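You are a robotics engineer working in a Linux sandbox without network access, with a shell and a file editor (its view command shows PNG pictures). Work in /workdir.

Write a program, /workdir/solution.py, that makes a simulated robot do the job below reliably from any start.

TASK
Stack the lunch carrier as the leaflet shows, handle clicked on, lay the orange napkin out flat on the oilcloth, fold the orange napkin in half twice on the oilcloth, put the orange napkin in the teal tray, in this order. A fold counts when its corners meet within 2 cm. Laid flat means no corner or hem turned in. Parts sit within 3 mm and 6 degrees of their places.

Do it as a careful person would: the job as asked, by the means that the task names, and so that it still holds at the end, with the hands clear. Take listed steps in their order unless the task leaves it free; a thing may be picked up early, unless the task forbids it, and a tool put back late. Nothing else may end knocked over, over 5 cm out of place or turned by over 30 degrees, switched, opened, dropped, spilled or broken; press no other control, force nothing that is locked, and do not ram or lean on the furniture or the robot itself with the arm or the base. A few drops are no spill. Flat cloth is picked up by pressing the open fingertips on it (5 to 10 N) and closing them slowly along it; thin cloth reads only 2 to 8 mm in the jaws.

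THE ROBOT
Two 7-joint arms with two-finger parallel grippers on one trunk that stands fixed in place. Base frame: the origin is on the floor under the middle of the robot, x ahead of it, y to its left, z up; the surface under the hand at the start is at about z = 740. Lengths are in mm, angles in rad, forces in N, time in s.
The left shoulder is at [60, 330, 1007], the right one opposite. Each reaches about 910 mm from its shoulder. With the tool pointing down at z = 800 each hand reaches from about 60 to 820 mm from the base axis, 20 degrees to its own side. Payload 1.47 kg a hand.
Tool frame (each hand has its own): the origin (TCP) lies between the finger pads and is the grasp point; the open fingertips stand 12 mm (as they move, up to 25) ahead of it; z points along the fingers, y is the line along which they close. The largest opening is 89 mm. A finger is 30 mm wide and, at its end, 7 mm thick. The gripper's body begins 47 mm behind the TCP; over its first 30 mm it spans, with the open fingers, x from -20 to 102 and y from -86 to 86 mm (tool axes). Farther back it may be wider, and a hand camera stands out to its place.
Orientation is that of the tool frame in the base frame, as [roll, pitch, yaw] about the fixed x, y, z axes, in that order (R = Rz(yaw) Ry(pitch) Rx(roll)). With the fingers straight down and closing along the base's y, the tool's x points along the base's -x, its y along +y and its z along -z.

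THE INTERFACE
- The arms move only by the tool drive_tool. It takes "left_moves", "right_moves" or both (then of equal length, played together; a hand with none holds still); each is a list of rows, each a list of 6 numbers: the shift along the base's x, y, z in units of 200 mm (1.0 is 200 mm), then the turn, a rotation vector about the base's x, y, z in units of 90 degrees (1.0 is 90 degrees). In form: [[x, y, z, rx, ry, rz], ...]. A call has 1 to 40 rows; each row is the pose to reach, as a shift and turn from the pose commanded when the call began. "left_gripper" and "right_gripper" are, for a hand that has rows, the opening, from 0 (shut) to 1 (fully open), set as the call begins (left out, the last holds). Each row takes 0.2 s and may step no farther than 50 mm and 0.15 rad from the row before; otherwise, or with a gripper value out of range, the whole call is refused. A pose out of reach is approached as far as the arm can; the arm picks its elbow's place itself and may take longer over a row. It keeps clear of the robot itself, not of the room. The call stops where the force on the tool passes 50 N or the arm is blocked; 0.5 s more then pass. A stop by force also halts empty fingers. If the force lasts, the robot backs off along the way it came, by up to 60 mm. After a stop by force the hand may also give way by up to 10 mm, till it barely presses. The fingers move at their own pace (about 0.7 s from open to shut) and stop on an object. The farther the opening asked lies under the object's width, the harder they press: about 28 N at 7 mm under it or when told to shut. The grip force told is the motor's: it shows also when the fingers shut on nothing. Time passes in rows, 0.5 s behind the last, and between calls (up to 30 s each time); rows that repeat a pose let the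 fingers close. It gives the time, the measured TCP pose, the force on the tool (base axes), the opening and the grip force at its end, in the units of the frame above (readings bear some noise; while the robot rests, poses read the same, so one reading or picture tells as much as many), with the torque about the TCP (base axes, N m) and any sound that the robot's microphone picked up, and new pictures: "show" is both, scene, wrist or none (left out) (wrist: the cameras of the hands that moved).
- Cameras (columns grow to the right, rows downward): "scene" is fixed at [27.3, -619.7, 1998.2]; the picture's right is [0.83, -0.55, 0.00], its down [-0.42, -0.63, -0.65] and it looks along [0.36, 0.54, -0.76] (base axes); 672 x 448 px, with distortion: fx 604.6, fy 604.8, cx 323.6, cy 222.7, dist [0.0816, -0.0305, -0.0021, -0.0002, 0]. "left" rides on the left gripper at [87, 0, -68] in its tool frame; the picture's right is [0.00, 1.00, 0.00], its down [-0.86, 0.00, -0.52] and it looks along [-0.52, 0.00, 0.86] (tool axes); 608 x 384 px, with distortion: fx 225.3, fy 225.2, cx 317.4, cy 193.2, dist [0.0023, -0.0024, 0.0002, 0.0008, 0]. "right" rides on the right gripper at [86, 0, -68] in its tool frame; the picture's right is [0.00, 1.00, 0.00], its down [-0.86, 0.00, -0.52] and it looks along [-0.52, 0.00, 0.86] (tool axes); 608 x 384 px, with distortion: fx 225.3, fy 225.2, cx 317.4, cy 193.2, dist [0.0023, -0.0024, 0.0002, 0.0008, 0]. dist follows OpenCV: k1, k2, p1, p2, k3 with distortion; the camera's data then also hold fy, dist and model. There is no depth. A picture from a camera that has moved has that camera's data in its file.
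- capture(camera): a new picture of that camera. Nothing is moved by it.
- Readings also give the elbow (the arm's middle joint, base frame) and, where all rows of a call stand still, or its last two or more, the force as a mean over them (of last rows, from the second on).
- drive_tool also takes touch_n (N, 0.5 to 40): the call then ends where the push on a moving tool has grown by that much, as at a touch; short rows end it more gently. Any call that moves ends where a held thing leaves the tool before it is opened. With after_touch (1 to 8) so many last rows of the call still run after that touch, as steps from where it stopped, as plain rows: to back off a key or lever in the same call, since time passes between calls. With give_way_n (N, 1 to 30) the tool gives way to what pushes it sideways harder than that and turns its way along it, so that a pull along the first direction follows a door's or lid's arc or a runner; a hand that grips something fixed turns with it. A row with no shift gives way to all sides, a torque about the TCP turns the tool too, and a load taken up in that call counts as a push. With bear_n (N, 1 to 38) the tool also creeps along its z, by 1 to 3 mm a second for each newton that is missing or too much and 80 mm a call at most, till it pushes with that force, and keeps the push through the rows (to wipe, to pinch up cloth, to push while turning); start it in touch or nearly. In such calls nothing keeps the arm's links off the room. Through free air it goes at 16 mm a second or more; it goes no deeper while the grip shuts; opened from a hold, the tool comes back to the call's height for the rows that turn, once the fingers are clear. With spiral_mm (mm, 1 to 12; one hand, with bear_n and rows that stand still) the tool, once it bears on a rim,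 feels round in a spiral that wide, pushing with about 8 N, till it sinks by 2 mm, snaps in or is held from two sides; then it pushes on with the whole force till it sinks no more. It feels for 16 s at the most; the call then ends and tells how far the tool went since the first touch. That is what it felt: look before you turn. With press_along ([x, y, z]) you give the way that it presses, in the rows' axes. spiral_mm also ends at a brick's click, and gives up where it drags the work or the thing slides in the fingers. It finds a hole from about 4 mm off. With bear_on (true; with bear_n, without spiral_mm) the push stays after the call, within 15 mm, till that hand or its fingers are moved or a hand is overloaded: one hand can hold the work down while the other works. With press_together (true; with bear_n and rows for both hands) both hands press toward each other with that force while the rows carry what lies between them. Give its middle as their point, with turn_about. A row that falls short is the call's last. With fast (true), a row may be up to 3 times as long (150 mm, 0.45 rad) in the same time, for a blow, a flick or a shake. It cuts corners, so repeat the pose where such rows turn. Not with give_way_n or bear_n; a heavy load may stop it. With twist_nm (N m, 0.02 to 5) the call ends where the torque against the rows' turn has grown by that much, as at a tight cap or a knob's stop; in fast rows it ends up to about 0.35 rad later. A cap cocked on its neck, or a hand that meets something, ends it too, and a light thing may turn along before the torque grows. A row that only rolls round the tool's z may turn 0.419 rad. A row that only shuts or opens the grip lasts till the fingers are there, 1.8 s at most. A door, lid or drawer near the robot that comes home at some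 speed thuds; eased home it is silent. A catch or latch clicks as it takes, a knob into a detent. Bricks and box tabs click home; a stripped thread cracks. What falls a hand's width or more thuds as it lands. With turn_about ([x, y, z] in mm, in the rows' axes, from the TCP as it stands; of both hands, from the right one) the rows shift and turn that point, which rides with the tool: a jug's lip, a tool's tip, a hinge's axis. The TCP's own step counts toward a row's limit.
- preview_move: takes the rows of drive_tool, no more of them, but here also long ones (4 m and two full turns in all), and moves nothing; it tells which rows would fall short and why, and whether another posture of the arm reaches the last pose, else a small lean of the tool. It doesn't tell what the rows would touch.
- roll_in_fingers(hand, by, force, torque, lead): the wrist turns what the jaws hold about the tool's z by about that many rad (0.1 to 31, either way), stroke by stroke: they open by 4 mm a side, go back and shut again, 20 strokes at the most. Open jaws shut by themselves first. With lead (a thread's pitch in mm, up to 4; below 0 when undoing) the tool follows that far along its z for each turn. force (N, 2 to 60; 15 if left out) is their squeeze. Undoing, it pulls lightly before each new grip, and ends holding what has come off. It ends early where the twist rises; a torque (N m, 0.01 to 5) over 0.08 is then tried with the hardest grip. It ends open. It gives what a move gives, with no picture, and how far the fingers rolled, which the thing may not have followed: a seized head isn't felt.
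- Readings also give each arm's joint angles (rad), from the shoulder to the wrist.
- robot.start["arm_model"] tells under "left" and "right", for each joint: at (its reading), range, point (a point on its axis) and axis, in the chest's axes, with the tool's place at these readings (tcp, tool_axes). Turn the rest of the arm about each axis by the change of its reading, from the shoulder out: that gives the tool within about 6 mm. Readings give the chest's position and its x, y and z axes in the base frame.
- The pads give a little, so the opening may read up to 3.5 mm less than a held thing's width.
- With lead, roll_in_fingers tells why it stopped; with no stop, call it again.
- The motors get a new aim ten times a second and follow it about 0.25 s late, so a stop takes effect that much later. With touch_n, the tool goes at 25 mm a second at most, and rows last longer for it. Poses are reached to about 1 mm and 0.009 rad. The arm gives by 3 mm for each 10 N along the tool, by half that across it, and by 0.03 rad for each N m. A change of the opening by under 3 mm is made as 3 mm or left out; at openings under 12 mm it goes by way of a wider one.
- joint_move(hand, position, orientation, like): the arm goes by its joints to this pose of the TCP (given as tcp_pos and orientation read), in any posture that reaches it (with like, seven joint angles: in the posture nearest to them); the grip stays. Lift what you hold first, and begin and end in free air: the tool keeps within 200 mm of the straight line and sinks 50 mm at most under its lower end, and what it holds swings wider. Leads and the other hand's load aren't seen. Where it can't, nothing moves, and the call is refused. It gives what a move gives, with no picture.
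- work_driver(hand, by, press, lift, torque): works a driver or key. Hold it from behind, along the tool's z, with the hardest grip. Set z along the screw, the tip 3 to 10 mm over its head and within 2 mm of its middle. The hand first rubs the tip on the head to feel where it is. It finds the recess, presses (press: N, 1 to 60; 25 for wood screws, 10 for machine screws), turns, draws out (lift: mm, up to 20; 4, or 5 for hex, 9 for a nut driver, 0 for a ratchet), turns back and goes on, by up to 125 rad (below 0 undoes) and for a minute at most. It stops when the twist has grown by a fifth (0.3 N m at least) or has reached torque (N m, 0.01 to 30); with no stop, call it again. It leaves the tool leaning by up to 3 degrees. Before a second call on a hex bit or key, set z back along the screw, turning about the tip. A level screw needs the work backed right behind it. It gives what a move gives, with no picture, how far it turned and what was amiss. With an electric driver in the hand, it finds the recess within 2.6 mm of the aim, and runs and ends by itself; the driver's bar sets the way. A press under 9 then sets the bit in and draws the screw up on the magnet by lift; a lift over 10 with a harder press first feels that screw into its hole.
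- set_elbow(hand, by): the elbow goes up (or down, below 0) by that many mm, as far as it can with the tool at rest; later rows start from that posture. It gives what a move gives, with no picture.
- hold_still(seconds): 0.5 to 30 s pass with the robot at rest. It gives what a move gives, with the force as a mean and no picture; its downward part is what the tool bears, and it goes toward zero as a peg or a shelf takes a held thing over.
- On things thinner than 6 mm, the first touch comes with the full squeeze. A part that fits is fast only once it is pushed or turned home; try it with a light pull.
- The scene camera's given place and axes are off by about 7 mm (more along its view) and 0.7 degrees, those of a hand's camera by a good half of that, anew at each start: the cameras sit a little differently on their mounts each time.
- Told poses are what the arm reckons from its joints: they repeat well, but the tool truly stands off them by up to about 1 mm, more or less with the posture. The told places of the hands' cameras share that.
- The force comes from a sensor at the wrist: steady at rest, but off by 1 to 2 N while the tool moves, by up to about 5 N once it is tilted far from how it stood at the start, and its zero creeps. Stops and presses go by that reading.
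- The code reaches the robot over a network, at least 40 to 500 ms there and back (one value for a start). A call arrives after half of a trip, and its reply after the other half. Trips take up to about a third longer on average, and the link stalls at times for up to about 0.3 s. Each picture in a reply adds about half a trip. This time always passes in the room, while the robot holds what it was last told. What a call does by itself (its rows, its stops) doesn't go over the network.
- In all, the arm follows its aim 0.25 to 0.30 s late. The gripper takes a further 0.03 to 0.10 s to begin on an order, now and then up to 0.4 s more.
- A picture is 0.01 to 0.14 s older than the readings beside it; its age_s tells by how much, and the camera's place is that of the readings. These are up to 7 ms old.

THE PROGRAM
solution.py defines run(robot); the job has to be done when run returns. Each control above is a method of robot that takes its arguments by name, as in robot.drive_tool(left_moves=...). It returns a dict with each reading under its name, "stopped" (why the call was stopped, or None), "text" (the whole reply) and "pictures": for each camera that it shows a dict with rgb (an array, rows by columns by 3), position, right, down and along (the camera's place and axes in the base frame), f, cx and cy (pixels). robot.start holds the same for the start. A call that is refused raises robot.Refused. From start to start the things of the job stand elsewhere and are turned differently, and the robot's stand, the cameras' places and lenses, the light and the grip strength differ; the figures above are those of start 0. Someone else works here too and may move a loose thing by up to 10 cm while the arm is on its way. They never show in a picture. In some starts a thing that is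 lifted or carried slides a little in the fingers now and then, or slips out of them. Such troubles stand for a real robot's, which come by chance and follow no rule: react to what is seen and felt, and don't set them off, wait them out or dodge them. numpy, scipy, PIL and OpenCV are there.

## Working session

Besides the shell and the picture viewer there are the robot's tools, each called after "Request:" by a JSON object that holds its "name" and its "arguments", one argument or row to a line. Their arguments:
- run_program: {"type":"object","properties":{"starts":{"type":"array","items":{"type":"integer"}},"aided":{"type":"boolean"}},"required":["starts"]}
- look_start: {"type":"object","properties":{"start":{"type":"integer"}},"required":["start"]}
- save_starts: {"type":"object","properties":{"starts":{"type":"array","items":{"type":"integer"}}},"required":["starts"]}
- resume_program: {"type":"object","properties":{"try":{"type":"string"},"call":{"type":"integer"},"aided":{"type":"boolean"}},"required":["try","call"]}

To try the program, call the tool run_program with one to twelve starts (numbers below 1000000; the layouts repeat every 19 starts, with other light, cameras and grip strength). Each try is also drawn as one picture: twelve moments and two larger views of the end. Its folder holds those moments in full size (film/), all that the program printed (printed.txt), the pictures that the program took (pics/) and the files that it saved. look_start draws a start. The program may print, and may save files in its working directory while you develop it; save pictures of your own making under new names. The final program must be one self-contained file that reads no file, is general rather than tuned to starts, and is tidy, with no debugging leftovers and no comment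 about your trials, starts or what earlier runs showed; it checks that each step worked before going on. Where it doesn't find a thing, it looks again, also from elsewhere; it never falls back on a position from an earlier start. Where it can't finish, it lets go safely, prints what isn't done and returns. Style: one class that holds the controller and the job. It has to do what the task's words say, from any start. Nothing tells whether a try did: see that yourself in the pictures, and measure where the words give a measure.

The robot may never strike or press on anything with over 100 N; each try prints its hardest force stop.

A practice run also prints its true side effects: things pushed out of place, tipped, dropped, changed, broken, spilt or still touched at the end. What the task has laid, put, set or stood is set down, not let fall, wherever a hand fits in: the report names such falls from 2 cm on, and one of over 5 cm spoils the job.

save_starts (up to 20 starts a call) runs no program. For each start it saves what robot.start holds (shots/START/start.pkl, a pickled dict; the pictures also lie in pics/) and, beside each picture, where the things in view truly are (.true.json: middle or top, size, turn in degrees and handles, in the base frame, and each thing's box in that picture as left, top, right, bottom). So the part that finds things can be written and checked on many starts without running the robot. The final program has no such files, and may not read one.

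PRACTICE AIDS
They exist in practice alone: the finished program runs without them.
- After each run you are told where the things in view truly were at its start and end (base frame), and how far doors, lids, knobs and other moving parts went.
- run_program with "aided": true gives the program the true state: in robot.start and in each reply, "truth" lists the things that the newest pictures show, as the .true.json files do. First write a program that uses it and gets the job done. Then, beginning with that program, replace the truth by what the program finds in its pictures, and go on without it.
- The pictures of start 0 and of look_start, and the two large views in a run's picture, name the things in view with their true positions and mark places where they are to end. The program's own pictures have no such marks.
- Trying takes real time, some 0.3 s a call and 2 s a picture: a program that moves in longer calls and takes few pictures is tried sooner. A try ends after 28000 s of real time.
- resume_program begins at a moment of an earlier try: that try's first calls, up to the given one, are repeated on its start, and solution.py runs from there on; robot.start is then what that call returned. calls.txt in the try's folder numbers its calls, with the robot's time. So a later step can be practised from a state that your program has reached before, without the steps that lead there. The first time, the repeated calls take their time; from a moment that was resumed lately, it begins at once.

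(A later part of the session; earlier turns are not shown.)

```bash
cd /workdir; cat src/00*; cat t43.py; cat un.py; cat src/80*; cat src/90*
```

```text
"""Stack the lunch carrier, then spread the napkin, fold it twice and lay it in the tray.

Lengths are in mm and angles in degrees unless a name says otherwise. A pose is a pair
(position, rotation matrix) in the base frame.
"""
from functools import lru_cache
from itertools import combinations, islice, product
from types import SimpleNamespace

import cv2
import numpy as np
from scipy import ndimage
from scipy.optimize import least_squares
from scipy.spatial.transform import Rotation

LEFT, RIGHT = "left", "right"
OTHER = {LEFT: RIGHT, RIGHT: LEFT}
X, Y, UP = np.eye(3)
TABLE = 740.0

# The robot.
SHOULDER = {LEFT: np.array([60.0, 330.0, 1007.0]), RIGHT: np.array([60.0, -330.0, 1007.0])}
ARM_LENGTH, FOREARM, WRIST_OFFSET, WRIST_BULGE, TOOL_LENGTH = 648.0, 351.0, 76.0, 62.0, 247.0
FULL_GAP, FINGER_HALF_WIDTH = 89.0, 14.0
DOWN = np.diag([-1.0, 1.0, -1.0])
CAMERA_PLACE = np.array([86.5, 0.0, -68.0])
CAMERA_ALONG = np.array([-0.518, 0.0, 0.855])
SAFE_HEIGHT, CARRY_HEIGHT = 1005.0, 1020.0
EASY_JOINTS = (0.0, -0.5, 0.0, 2.2, 0.0, 1.3, 0.0)

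# The tints of the table's wood: log ratios of red and of blue to green.
WOOD = np.array([0.2, -0.4])

# The sizes of the things of the job.
OILCLOTH_HALF = np.array([200.0, 190.0])
DOT_PITCH = np.array([40.0, 38.0])
POT_RADIUS, POT_HEIGHT, RIM_RADIUS = 55.5, 54.0, 53.3
ROD_OFFSET, ROD_HEIGHT = 68.0, 191.0
SOCKET_OFFSET, SOCKET_HEIGHT = 80.0, 45.0
TIER, HANDLE_FOOT, SPOON_FOOT = 48.0, 177.0, 4.0
TRAY_HALF, TRAY_HEIGHT, TRAY_FLOOR = 110.0, 30.0, 4.0
NAPKIN = 310.0
# The napkin's plaid: squares to a side, their size and pitch, and how far the outer ones lie from a hem.
SQUARES, SQUARE, PLAID_PITCH, HEM_MARGINS = 8, 27.0, 38.8, np.array([13.8, 24.0])
CARRIER, RED, YELLOW, LID, HANDLE, SPOON = "carrier", "red pot", "yellow pot", "lid", "handle", "spoon"

# How the inside of an edge differs from its outside.
ANY, DARK, REDDISH, GREEN = range(4)


def vec(*values):
    return np.array(values, float)


def norm(v):
    return np.linalg.norm(v, axis=-1)


def unit(v):
    v = np.asarray(v, float)
    return v / np.maximum(norm(v), 1e-9)[..., None]


def at_height(point, z):
    return vec(point[0], point[1], z)


def heading(v):
    return np.degrees(np.arctan2(v[1], v[0]))


def toward(angle):
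    return vec(np.cos(np.radians(angle)), np.sin(np.radians(angle)), 0.0)


def wrap(value, period=360.0):
    return (value + period / 2) % period - period / 2


def turn(axis, angle):
    return Rotation.from_rotvec(unit(axis) * np.radians(angle)).as_matrix()


def facing(yaw, pitch=0.0):
    """Tool pointing down, its camera looking toward yaw; pitch tips the fingers to the camera's side."""
    return turn(UP, yaw) @ turn(Y, pitch) @ DOWN


def axes(z, x):
    """Rotation with the given z axis and an x axis as near to x as it can be."""
    y = unit(np.cross(z, x))
    return np.column_stack([np.cross(y, unit(z)), y, unit(z)])


def apply(pose, points):
    return np.asarray(points, float) @ pose[1].T + pose[0]


def chain(a, b):
    return apply(a, b[0]), a[1] @ b[1]


def inverse(pose):
    return -pose[1].T @ pose[0], pose[1].T


def shifted(pose, by):
    return pose[0] + by, pose[1]


def nudged(pose, change):
    """The pose after a shift (first three values) and a turn in rad (last three) along its own axes."""
    return chain(pose, (change[:3], Rotation.from_rotvec(change[3:]).as_matrix()))


def angle_between(a, b):
    return np.degrees(Rotation.from_matrix(a @ b.T).magnitude())


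def poses_between(a, b):
    """Closely spaced poses on the straight way from one pose to another."""
    change = Rotation.from_matrix(b[1] @ a[1].T).as_rotvec()
    return [(a[0] + share * (b[0] - a[0]), Rotation.from_rotvec(share * change).as_matrix() @ a[1])
            for share in np.linspace(0, 1, 2 + int(norm(b[0] - a[0]) / 20 + norm(change) / 0.15))]


def box_corners(xs, ys, zs):
    return np.array([(x, y, z) for x in xs for y in ys for z in zs], float)


def grid(xs, ys, z):
    return np.stack(np.broadcast_arrays(np.asarray(xs, float)[:, None], np.asarray(ys, float)[None, :], z), -1)


def edge_rows(points, tangents, tube=0.0, section=(0, 0), contrast=ANY, end=(0, 0, 0)):
    """Samples of an edge; seen from above, its outside lies to the right of the tangent.

    The edge may be the outline of a bar with a rounding radius (tube) and a half width and height (section).
    The edge across a bar's end gives the way that the end faces.
    """
    tangents = tangents + 0 * points
    up = np.where(abs(tangents[:, 2:]) > 0.9, Y, UP)
    return np.column_stack([points, tangents, section[0] * np.cross(tangents, up), section[1] * up,
                            np.tile([*end, tube, contrast], (len(points), 1))])


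def ring(radius, count):
    return radius * np.array([toward(angle) for angle in np.arange(count) * 360 / count])


def circle_edge(centre, radius, count, sense=1, **profile):
    return edge_rows(centre + ring(radius, count), np.cross(UP, ring(sense, count)), **profile)


def line_edge(start, stop, count, **profile):
    return edge_rows(np.linspace(start, stop, 2 * count + 1)[1::2], unit(np.subtract(stop, start)), **profile)


def both_sides(start, stop, count, **profile):
    return np.vstack([line_edge(start, stop, count, **profile), line_edge(stop, start, count, **profile)])


def shape(*edges, body_height=-np.inf):
    """The edges of a part in its own frame; a pot-wide body of this height may hide some."""
    return SimpleNamespace(edges=np.vstack(edges), body_height=body_height)


def rim_edges(foot):
    return np.vstack([circle_edge((foot + 52.8) * UP, RIM_RADIUS, 48, sense, section=(1.45, 1.1), contrast=DARK)
                      for sense in (1, -1)])


def ear_edges(z):
    """The two flat ears that take the rods, along x."""
    corners = vec((59, -11, 0), (79, -11, 0), (79, 11, 0), (59, 11, 0))
    return np.vstack([line_edge(side * a + z * UP, side * b + z * UP, 8)
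                      for side in (1, -1) for a, b in zip(corners, corners[1:])])


def rod_edges(z):
    """The topmost ears, at a height, and the rods above them."""
    rods = [both_sides((x, 0, z + 12), (x, 0, ROD_HEIGHT - 12), int((ROD_HEIGHT - z) / 10), tube=3)
            for x in (ROD_OFFSET, -ROD_OFFSET)]
    return np.vstack(rods + [ear_edges(z)])


def knob_edges(foot):
    return circle_edge((foot + 26) * UP, 8.8, 12, tube=2, contrast=DARK)


def disc_edges(foot):
    return circle_edge((foot + 7.6) * UP, 55.2, 48, tube=1)


def bar_edges(foot):
    """The handle's bar, along x; the caps under it end at its foot."""
    middle, profile = (foot + 22) * UP, dict(tube=4.5, contrast=REDDISH)
    ends = [line_edge(middle + 72.5 * x - 4 * along, middle + 72.5 * x + 4 * along, 8,
                      section=(0, 3.3), end=x, **profile) for x in (X, -X) for along in (Y, UP)]
    return np.vstack(ends + [both_sides(middle - 72 * X, middle + 72 * X, 24, section=(4.2, 3.3), **profile)])


def grip_edges():
    """The spoon's green grip, which rises along z from its end."""
    ends = [line_edge(4 * UP - 2 * along, 4 * UP + 2 * along, 5, tube=4, contrast=GREEN, end=-UP) for along in (X, Y)]
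    return np.vstack(ends + [both_sides(6 * UP, 82 * UP, 20, tube=6, contrast=GREEN)])


def bowl_edges():
    """The rim of the spoon's bowl, which is wide along x and hollow toward -y."""
    flat = vec((16, 0, 0), (0, 0, 24), (0, 0, 0))
    return edge_rows(ring(1, 24) @ flat + (0, -1, 128), unit(np.cross(UP, ring(1, 24)) @ flat))


RIM = shape(rim_edges(0))
EARS = shape(ear_edges(45.6), body_height=POT_HEIGHT)
POT = shape(RIM.edges, EARS.edges, *[circle_edge(vec(x, 0, 45.6), 4, 8) for x in (ROD_OFFSET, -ROD_OFFSET)],
            body_height=POT_HEIGHT)
DISC, KNOB = shape(disc_edges(0)), shape(knob_edges(0))
SOCKET = shape(circle_edge(vec(0, SOCKET_OFFSET, SOCKET_HEIGHT), 7.5, 16, contrast=DARK))
BAR, GRIP = shape(bar_edges(0)), shape(grip_edges())
SHAPES = {RED: POT, YELLOW: POT, LID: shape(DISC.edges, KNOB.edges), HANDLE: BAR,
          SPOON: shape(GRIP.edges, bowl_edges())}

# Convex pieces that cover what a held part hides from the camera.
POT_BULK = [np.vstack([ring(POT_RADIUS, 24) + z * UP for z in (0, POT_HEIGHT)]),
            box_corners((-79, 79), (-11, 11), (43, 46))]
BULK = {RED: POT_BULK, YELLOW: POT_BULK, LID: [SHAPES[LID].edges[:, :3]],
        HANDLE: [box_corners((-77, 77), (-9, 9), (0, 30))],
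        SPOON: [box_corners((-6, 6), (-6, 6), (0, 104)), box_corners((-16, 16), (-6, 8), (104, 152))]}

# How far a part may be off along and about its own axes when its pose is fitted.
ON_TABLE = (20, 20, 0.3, 0.02, 0.02, 10)
# Ways in which a load may have slid in the fingers: shifts and turns in rad along the tool's axes.
SLIPS = [vec(along, 0, down, 0, tip, 0) for along, tip, down in product((0, 8, -8), (0, 0.12, -0.12), (0, 7, 14))]

# Openings of the jaws.
POT_GAP, PINCH_GAP, SLACK_GAP, SLIDE_GAP, CLAMP_GAP = 24.0, 40.0, 32.0, 76.0, 64.0
# How far the folded napkin is slid over the table's edge, and how far from its side the fingertips press for that.
OVERHANG, PRESS_DEPTH = 23.0, 58.0
# Where along the table's edge the left arm has most room between its shoulder and the trunk.
CLAMP_Y = 160.0
# For the tray the napkin is held this much nearer to its four loose corners, so that they don't curl under.
OFF_MIDDLE = 18.0
# The halved napkin points this much to the left, away from the carrier, as it is folded again.
STRIP_HEADING = 9.0
# How far hanging cloth clears the table, and the heights by which the fingertips come down to it.
HEADROOM, HOVERS = 35.0, (240, 180, 120, 70, 22)
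MOST_LAYS = 100
# Shares of the way along and of the way down, as hanging cloth is laid.
LAY_PATH = ((0, 0), (0.2, 0.05), (0.45, 0.28), (0.72, 0.62), (0.92, 0.9), (1.0, 1.0))

# From here the right camera sees the spoon hang from the left hand.
SPOON_WATCH = vec(450, -10, 1010), facing(270, 90)
# Looks at the oilcloth, as x and y from its middle, and the tool's yaw and pitch.
CALIBRATION_VIEWS = {
    LEFT: [(60, -70, 200, 20), (-90, -30, 280, 10), (0, 110, 110, 20), (0, 0, 250, 10), (-40, 40, 160, 20)],
    RIGHT: [(20, -130, 170, 20), (-150, 20, 110, 15), (-130, -130, 260, 20), (-60, -90, 150, 0), (-60, -90, 230, 20)]}
# Looks that together cover the carrier's side of the table, as x, y and the tool's yaw.
SEARCH_VIEWS = [(570, -100, 180), (440, -20, 110), (650, -150, 200), (430, -150, 180), (560, 80, 150), (450, 150, 220)]


class LunchJob:
    """The two-arm controller and the job it does."""

    def __init__(self, robot):
        self.robot = robot
        self.troubles = RuntimeError, ValueError, IndexError, cv2.error, robot.Refused
        self.chance = np.random.default_rng(0)

        # The robot: its newest readings, the poses last commanded, what it has heard, and what each hand holds.
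        self.state = dict(robot.start)
        self.aim = {}
        self.sounds = ""
        self.held = {LEFT: None, RIGHT: None}

        # The hands' cameras: how far they sit off their told places, and their colour gains.
        self.mount = {LEFT: np.zeros(6), RIGHT: np.zeros(6)}
        self.gains = {}

        # The things: where they were last seen, and what stands on the carrier.
        self.oilcloth = self.edge = self.napkin = self.tray = None
        self.parts = {}
        self.stack = [CARRIER]

        # Spreading the napkin: the pinches that failed and where it was held last; how often in a row it was slid,
        # got no wider, or was nearly open; and the largest share of it that has shown.
        self.misses, self.last_held = [], None
        self.slides = self.stalls = self.touches = 0
        self.widest = 0.0
from off import *
import sys
for r in sorted(os.path.basename(d) for p in sys.argv[1:] for d in glob.glob(f'runs/{p}*')):
    ls=[l.split() for l in open(f'runs/{r}/log.txt') if 'LOOK' in l] if os.path.exists(f'runs/{r}/log.txt') else []
    ns=[int(l[2]) for l in ls if l[4].endswith('put_spoon') and l[3]=='left']
    out=[]
    for n in ns[1::2]:
        j,v=L(r,n); j.track(CARRIER,v,0.45); out.append(round(float(j.socket_marks(v,j.parts[CARRIER]).mean()),2))
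    print(r[2:].replace('_start',':'),*out,end=' | ',flush=True)
"""offline views of unaided runs"""
from off import *
CAM=np.column_stack([(0,1,0),(-0.855,0,-0.518),(-0.518,0,0.855)]).astype(float)
def pics(run,hand=''): return sorted(int(os.path.basename(f).split('_')[0]) for f in glob.glob(f'runs/{run}/pics/*{hand}.png') if not os.path.basename(f).startswith('000'))
def pic(run,n):
    f=glob.glob(f'runs/{run}/pics/{n:03d}_*.png')[0]; p=json.load(open(f[:-3]+'json')); p['rgb']=cv2.imread(f)[...,::-1]; return f[:-4].split('_')[-1],p
def view(j,run,n,gap=0):
    h,p=pic(run,n); R=np.column_stack([p['right'],p['down'],p['along']])@np.linalg.inv(CAM)
    j.state.update({h+'_tcp_pos':np.array(p['position'])-R@CAMERA_PLACE,h+'_orientation':Rotation.from_matrix(R).as_euler('xyz'),h+'_finger_gap':gap})
    return j.make_view(h,p)
def U(run):
    f=f'tmp/u_{run}.pkl'; j=J()
    if not os.path.exists(f):
        si=[]; ns=pics(run); view(j,run,ns[0])
        for n in ns[1:11]:
            if sum(s[0].hand==RIGHT for s in si)==3: break
            v=view(j,run,n); r=j.camera_from_dots(v)
            if r: si.append((v,*r))
        j.solve_mounts(si); pickle.dump((j.mount,j.oilcloth,j.gains,n),open(f,'wb'))
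    j.mount,j.oilcloth,j.gains,j.first=pickle.load(open(f,'rb')); j.edge=300 if j.oilcloth[0][0]<565 else 350
    return j
def times(run): return {int(l.split()[0]):float(l.split()[1]) for l in open(f'runs/{run}/calls.txt')}
def strip(run,ns,cols=4,scale=0.8,box=(0,0,608,384)):
    ims=[]
    for n in ns:
        h,p=pic(run,n); im=np.ascontiguousarray(p['rgb'][box[1]:box[3],box[0]:box[2],::-1]); cv2.putText(im,f'{n}{h[0]}',(4,16),0,0.55,(0,0,255),2); ims.append(im)
    mont(ims,cols,scale=scale)
def naps(run):
    """the last picture of each look at the napkin: (number, cloth, view)"""
    j=U(run); out=[]
    ns=[n for n in pics(run,'left') if n>200]
    for n,m in zip(ns,ns[1:]+[9999]):
        if m-n<=5: continue
        v=view(j,run,n)
        if v.tool[0][2]<1060 or v.tool[1][2,2]>-0.9: continue
        c=j.cloth_in(v)
        if c: out.append((n,c,v))
    return j,out
def tile(j,v,label,k=0.9,x=(-245,175),y=(-185,235),m=None):
    O=j.oilcloth[0] if m is None else m
    sp=grid(np.arange(O[0]+x[1],O[0]+x[0],-2/k),np.arange(O[1]+y[1],O[1]+y[0],-2/k),TABLE+2); col,_=j.colours(v,sp); col*=160/np.percentile(col[...,0],80)
    a=np.ascontiguousarray((1.15*col[...,::-1]).clip(0,255).astype(np.uint8)); cv2.putText(a,label,(2,11),0,0.4,(255,0,0),1); return a
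def course(run,**k):
    j,ls=naps(run); ims=[]
    for n,c,v in ls:
        s=j.sheet(c); ims.append(tile(j,v,f"{n} p{j.progress(c) if j.on_oilcloth(c.outline,-3).all() else '-'} {c.share:.2f} {'%.1f'%s.flaw if s else ''}",**k))
    return ims

    # ---------------------------------------------------------------- finding the napkin and the tray

    def look_down(self, target, height=1075):
        """A picture from the left hand, straight above a place."""
< truncated lines 352-498 >
...first; None stands for one that can't be done."""
        posts, tips = self.obstacles(), self.tip_grips(cloth)

        @lru_cache(None)
        def right_can_at(x, y, angle):
            return bool(self.pinch_options({RIGHT: self.grip((x, y), toward(angle))}, posts))

        def right_can(grip):
            return right_can_at(*grip.point[:2], grip.angle)

        def spacing(grips):
            return norm(grips[0].held - grips[1].held)

        if self.stalls < 3:
            for hold in islice((hold for hold in self.hem_holds(cloth) if right_can(hold.grips[RIGHT])), 20):
                yield self.plan_hem_lay(hold)
            for grips in sorted(combinations(tips, 2), key=lambda grips: 60 * self.chance.random() - spacing(grips)):
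                if 130 < spacing(grips) < 320 and any(map(right_can, grips)):
                    yield self.plan_tip_lay(grips)
        self.stalls, self.widest = 0, 0
        depths = ndimage.distance_transform_edt(cloth.mask)
        deepest = cloth.spots[np.unravel_index(depths.argmax(), depths.shape)]
        central = [self.grip(deepest, toward(angle + 90 * self.chance.random())) for angle in (0, 90)]
        end = at_height((self.edge + 130, self.beside_carrier(0, 85, (-130, -90))[1]), TABLE)
        for grip in tips[:max(3 - len(self.misses), 0)] + central + tips:
            yield self.plan_lay({LEFT: grip}, self.in_a_sweep(end, toward(-100 + 15 * self.chance.random()), 390))

    def slide(self, points, closing, by, swing=0.0, pivot=None):
        """Press the open fingertips on the napkin, at the first of some points that will do, and draw it along.

        The cloth swings about a pivot, or about the fingers, while that point is shifted.
        """
        posts = self.obstacles()
        for grip in (self.grip(point, closing, SLIDE_GAP, sliding=False) for point in points):
            centre = grip.point if pivot is None else pivot
            for yaw, lean in product((grip.angle + 90, grip.angle - 90), (0, 15, -15, 30, -30)):
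                rotation = facing(yaw, lean)
                own = (grip.point - centre - self.tip_length(SLIDE_GAP) * rotation[:, 2]
                       + FINGER_HALF_WIDTH * abs(rotation[2, 0]) * UP, rotation)
                way = [chain((centre + share * by, turn(UP, share * swing)), own) for share in np.linspace(0, 1, 14)]
                if not all(self.is_clear(LEFT, pose, SLIDE_GAP + 6, posts) for pose in way):
                    continue
                try:
                    self.touch_down({LEFT: way[0]}, SLIDE_GAP)
                    self.rub({LEFT: 0 * X}, SLIDE_GAP, SLIDE_GAP, 4)
                    level = self.pose(LEFT)[0][2]
                    self.go(LEFT, *[(at_height(position, level), rotation) for position, rotation in way[1:]],
                            step=14, rest=1, bear_n=4, press_along=[0, 0, -1])
                finally:
                    self.release([LEFT], SLIDE_GAP)
                self.napkin = centre + by + turn(UP, swing) @ (self.napkin - centre)
                return
        raise RuntimeError("the left hand can't get at the napkin")

    def spread(self, cloth):
        """Slide a napkin that only lies in the wrong place; else hang it up and lay it down once."""
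        by = self.beside_carrier(-12, 205, (0, 12)) - at_height(self.napkin, TABLE)
        astray = self.is_flat(cloth) or cloth.share > 0.78 and cloth.outline[:, 0].min() < self.edge
        self.slides = self.slides + 1 if astray and self.slides < 2 and norm(by) > 8 else 0
        if self.slides:
            self.slide([self.napkin + ahead * unit(by) for ahead in (90, 45)], np.cross(UP, by), by)
        else:
            self.stalls = 0 if cloth.share > min(self.widest + 0.04, 0.75) else self.stalls + 1
            self.touches = self.touches + 1 if cloth.share > 0.75 else 0
            self.widest = max(self.widest, cloth.share)
            self.lay(self.spreading_plans(cloth))

    # ---------------------------------------------------------------- folding the napkin

    def fold_plans(self, right, left, insets, ends):
        """Plans to hang the napkin up by the line between two points of its edges, and to lay it down double."""
        along = unit(left - right)
        for inset, x in product(insets, ends):
            grips = {hand: self.grip(point, np.cross(UP, along), sliding=False)
                     for hand, point in ((RIGHT, right + inset * along), (LEFT, left - inset * along))}
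            way = self.over_edge(self.beside_carrier(x, 215, (0, 25)), NAPKIN / 2)
            yield self.plan_lay(grips, way, norm(left - right) - 2 * inset - 1, ironing=False)

    def pat(self, cloth, count):
        """Stroke so many of the nearest corners down from the inside, as the cloth keeps creases; then look again."""
        posts, before = self.obstacles(), self.progress(cloth)
        for corner in sorted(self.corners(cloth), key=lambda corner: corner[0])[:count]:
            out = unit(at_height(corner - self.napkin, 0))
            for _, poses in self.pinch_options({LEFT: self.grip(corner - 14 * out, out, 0)}, posts)[:1]:
                inside = self.raised({LEFT: shifted(poses[LEFT], -36 * out)}, (*HOVERS, 5))
                if self.follow_steps(inside + self.raised(poses, [5]), gaps={LEFT: 0}, step=40):
                    self.move(LEFT, shifted(poses[LEFT], -8 * UP), touch_n=3, step=10)
                self.rise(LEFT, SAFE_HEIGHT)
        cloth = self.see_napkin()
        if self.progress(cloth) != before:
            raise RuntimeError("the napkin doesn't lie as it seemed to")
        return cloth

    def fold_first(self, cloth):
        """Fold the flat napkin along the middle line that runs from side to side."""
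        sheet, lines = self.sheet(self.pat(cloth, 4)), []
        for axis in (0, 1):
            share = 0.5 + (sheet.margins[axis] - sheet.margins[axis + 2]) / 2 / PLAID_PITCH
            line = (1 - share) * sheet.middles.take(3, axis) + share * sheet.middles.take(4, axis)
            lines.append([line[0] + sheet.margins[3 - axis] * unit(line[0] - line[2]),
                          line[-1] + sheet.margins[1 - axis] * unit(line[-1] - line[-3])])
        right, left = sorted(max(lines, key=lambda ends: abs(ends[0] - ends[1])[1]), key=lambda end: end[1])
        self.lay(self.fold_plans(right, left, (22, 40, 60), (30, 0)))

    def line_up_strip(self, cloth, y):
        """Swing the halved napkin's ends round in turn, till it points at a place of the table's edge.

        Each end is drawn round the other, which keeps the cloth from buckling. Returns the near end.
        """
        goal = vec(self.edge, y, TABLE) + (40 + PRESS_DEPTH) * toward(STRIP_HEADING)
        for _ in range(6):
            lengthwise = np.linalg.svd(cloth.outline - cloth.outline.mean(0), full_matrices=False)[2][0]
            ends = [self.side(cloth, sense * np.sign(lengthwise @ (X + Y)) * lengthwise) for sense in (-1, 1)]
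            near, far = (apply(end, PRESS_DEPTH * X) for end in ends)
            if norm(near - goal) > 35:
                swing = wrap(heading(far - goal) - heading(far - near))
                by = (norm(far - goal) - norm(far - near)) * unit(goal - far)
                self.slide([near], ends[0][1][:, 1], by, swing, far)
            elif abs(heading(far - near) - STRIP_HEADING) > 6:
                self.slide([far], ends[1][1][:, 1], 4 * X, STRIP_HEADING - heading(far - near), near)
            else:
                return ends[0]
            cloth = self.see_napkin()
        raise RuntimeError("the halved napkin can't be turned toward the table's edge")

    def jut_out(self, side, y, ahead, aside=0.0):
        """Draw a side of the folded napkin out over the table's edge, so that the napkin lies toward a heading.

        Returns the napkin and a plan to clamp it so far to the right of that side's middle.
        """
        point = apply(side, PRESS_DEPTH * X)
        goal = vec(self.edge, y + aside, TABLE) + (PRESS_DEPTH - OVERHANG) * toward(ahead)
        self.slide([point], side[1][:, 1], goal - point, ahead - heading(side[1][:, 0]))
        cloth = self.see_napkin()
        middle = self.side(cloth, -X)[0]
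        self.travel(LEFT, (vec(self.edge + 110, y, SAFE_HEIGHT), facing(105)), gap=CLAMP_GAP)
        return cloth, self.plan_clamp(middle[1] - aside + (self.edge - middle[0]) * np.tan(np.radians(ahead)), ahead)

    def clamp(self, plan, least):
        """Take the jutting side of the napkin by its faces; with all layers in them, the jaws read a least gap.

        The lower finger stays where it is as the jaws shut.
        """
        self.go(LEFT, plan.poses[0])
        for _ in range(2):
            if not self.move(LEFT, *plan.poses[1:], step=12, rest=1) and self.error(LEFT, plan.poses[-1]) < 5:
                for gap in (44, 26, 12, 0):
                    self.move(LEFT, self.at_finger(plan.tip, plan.poses[-1][1], gap), gap=gap, rest=1)
                if least < self.gap(LEFT) < 14:
                    return
            self.move(LEFT, plan.poses[-1], gap=CLAMP_GAP, rest=2)
        self.go(LEFT, *plan.poses[1::-1], step=20)
        raise RuntimeError("the fingers didn't get hold of all the napkin's layers")

    def unclamp(self, tip, rotation):
        """Open the jaws over the lower finger, and draw that out from under the cloth."""
        for gap in (14, 27, PINCH_GAP):
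            self.go(LEFT, self.at_finger(tip, rotation, gap), gap=gap, rest=1)
        self.go(LEFT, *self.letting_go(tip, rotation)[1:], step=10)

    def fold_second(self, cloth):
        """Take both layers of the halved napkin by one end, and lay that over on the other end."""
        y = max(self.beside_carrier(0, 88, (-125, 0))[1], CLAMP_Y)
        cloth, clamp = self.jut_out(self.line_up_strip(self.pat(cloth, 2), y), y, STRIP_HEADING)
        far_end = self.side(cloth, X)
        stop, arc = self.plan_turnover(clamp, far_end)
        self.clamp(clamp, 1.7)
        self.napkin = apply(far_end, NAPKIN / 4 * X)
        try:
            self.go(LEFT, *arc, step=18, rest=1)
            self.unclamp(stop, arc[-1][1])
        finally:
            self.release([LEFT], PINCH_GAP)

    def lay_in_tray(self, clamp):
        """Carry the hanging napkin to the tray, look where that stands now, and lay the napkin in it."""
        start = self.pose(LEFT)
        beside = vec(start[0][0] + 40, self.tray[0][1] - 150, SAFE_HEIGHT), start[1]
        try:
            self.go(LEFT, beside, (at_height(self.tray[0] - (130, 30, 0), SAFE_HEIGHT), start[1]), step=35, rest=2)
            if not self.spot_tray(self.look(LEFT)):
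                self.find_tray()
            stop, poses = self.plan_tray_lay(clamp)
        except RuntimeError:
            self.napkin = at_height(beside[0], TABLE)
            self.move(LEFT, beside, *[(self.napkin + (x, 0, z), start[1]) for x, z in ((90, 160), (-30, 45))], step=25)
            self.release([LEFT], PINCH_GAP)
            raise
        self.napkin = self.tray[0]
        try:
            self.go(LEFT, *poses[:2], step=30, rest=3)
            self.go(LEFT, poses[2], step=15, rest=1)
            self.unclamp(stop, poses[2][1])
        finally:
            self.release([LEFT], PINCH_GAP)

    def put_in_tray(self, cloth):
        """Take the folded napkin by the side where all its layers end, so that they can't shift, and carry it off."""
        side = self.side(cloth, X)
        middle, swing = apply(side, NAPKIN / 4 * X), -heading(side[1][:, 0]) % 360
        self.slide([middle], side[1][:, 0], vec(self.edge + 115, CLAMP_Y + OFF_MIDDLE + 10, TABLE) - middle, swing)
        _, clamp = self.jut_out(self.side(self.see_napkin(), -X), CLAMP_Y, 0, OFF_MIDDLE)
        self.clamp(clamp, 2.95)
        self.go(LEFT, shifted(self.pose(LEFT), (40, 0, 90)),
                (at_height(clamp.tip + 80 * X, TABLE + 225), self.leaning(0, 20, clamp.slant)), step=30)
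        self.lay_in_tray(clamp)

    def progress(self, cloth):
        """How many of the napkin's steps would leave it as it looks."""
        if self.on_oilcloth(cloth.outline, -3).all():
            return 1 if self.is_flat(cloth) else 2 if self.is_folded(cloth, 1) else 3 if self.is_folded(cloth, 2) else 0
        return 4 if self.in_tray(cloth.outline, 2).all() and self.is_folded(cloth, 2) else 0

    def do_napkin(self):
        """Take the napkin through its steps, each checked by a look; after one that went wrong, spread it anew."""
        steps = [(self.spread, "laid flat"), (self.fold_first, "folded"), (self.fold_second, "folded twice"),
                 (self.put_in_tray, "in the tray")]
        self.achieve("the table's edge wasn't found", self.find_edge, lambda: self.edge, 2)
        self.achieve("the tray wasn't found", self.find_tray, lambda: self.tray, 2)
        done = repeats = 0
        for _ in range(MOST_LAYS):
            cloth = self.attempt(self.see_napkin) or self.see_napkin()
            seen = self.progress(cloth)
            repeats = repeats + 1 if seen == done else 0
            done = seen if seen in (1, done, done + 1) and repeats < 3 else 0
            if done == len(steps):
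                return
            self.attempt(lambda: steps[done][0](cloth))
        raise RuntimeError(f"the napkin isn't {steps[done][1]}")

    # ---------------------------------------------------------------- the job

    def attempt(self, step):
        """Run a step and return its result; after trouble, say so and return None."""
        try:
            return step()
        except self.troubles as trouble:
            print("Trouble:", trouble)
            return None

    def achieve(self, lack, step, done, tries=5):
        """Repeat a step till a check shows that it worked; lack says what isn't done otherwise."""
        for _ in range(tries):
            self.attempt(step)
            self.free_hands()
            if self.attempt(done):
                return
        raise RuntimeError(lack)

    def free_hands(self):
        """Set down whatever part a hand still holds, with two tries each."""
        for hand in 2 * list(OTHER):
            if self.held[hand]:
                self.attempt(lambda: self.put_back(hand))

    def run(self):
        """Do the whole job; where it can't be finished, let go safely and say what isn't done."""
        todo = ["stacking the carrier", "laying out, folding and putting away the napkin"]
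        try:
            self.achieve("the oilcloth wasn't found", self.calibrate, lambda: self.oilcloth, 3)
            for part in (self.stack_carrier, self.do_napkin):
                part()
                todo.pop(0)
            print("Done: the carrier is stacked, and the napkin lies folded in the tray.")
        except self.troubles as lack:
            print(f"Not done: {' and '.join(todo)}, as {lack}.")
        self.free_hands()
        for hand in OTHER:
            self.attempt(lambda: self.park(hand))


def run(robot):
    LunchJob(robot).run()
```

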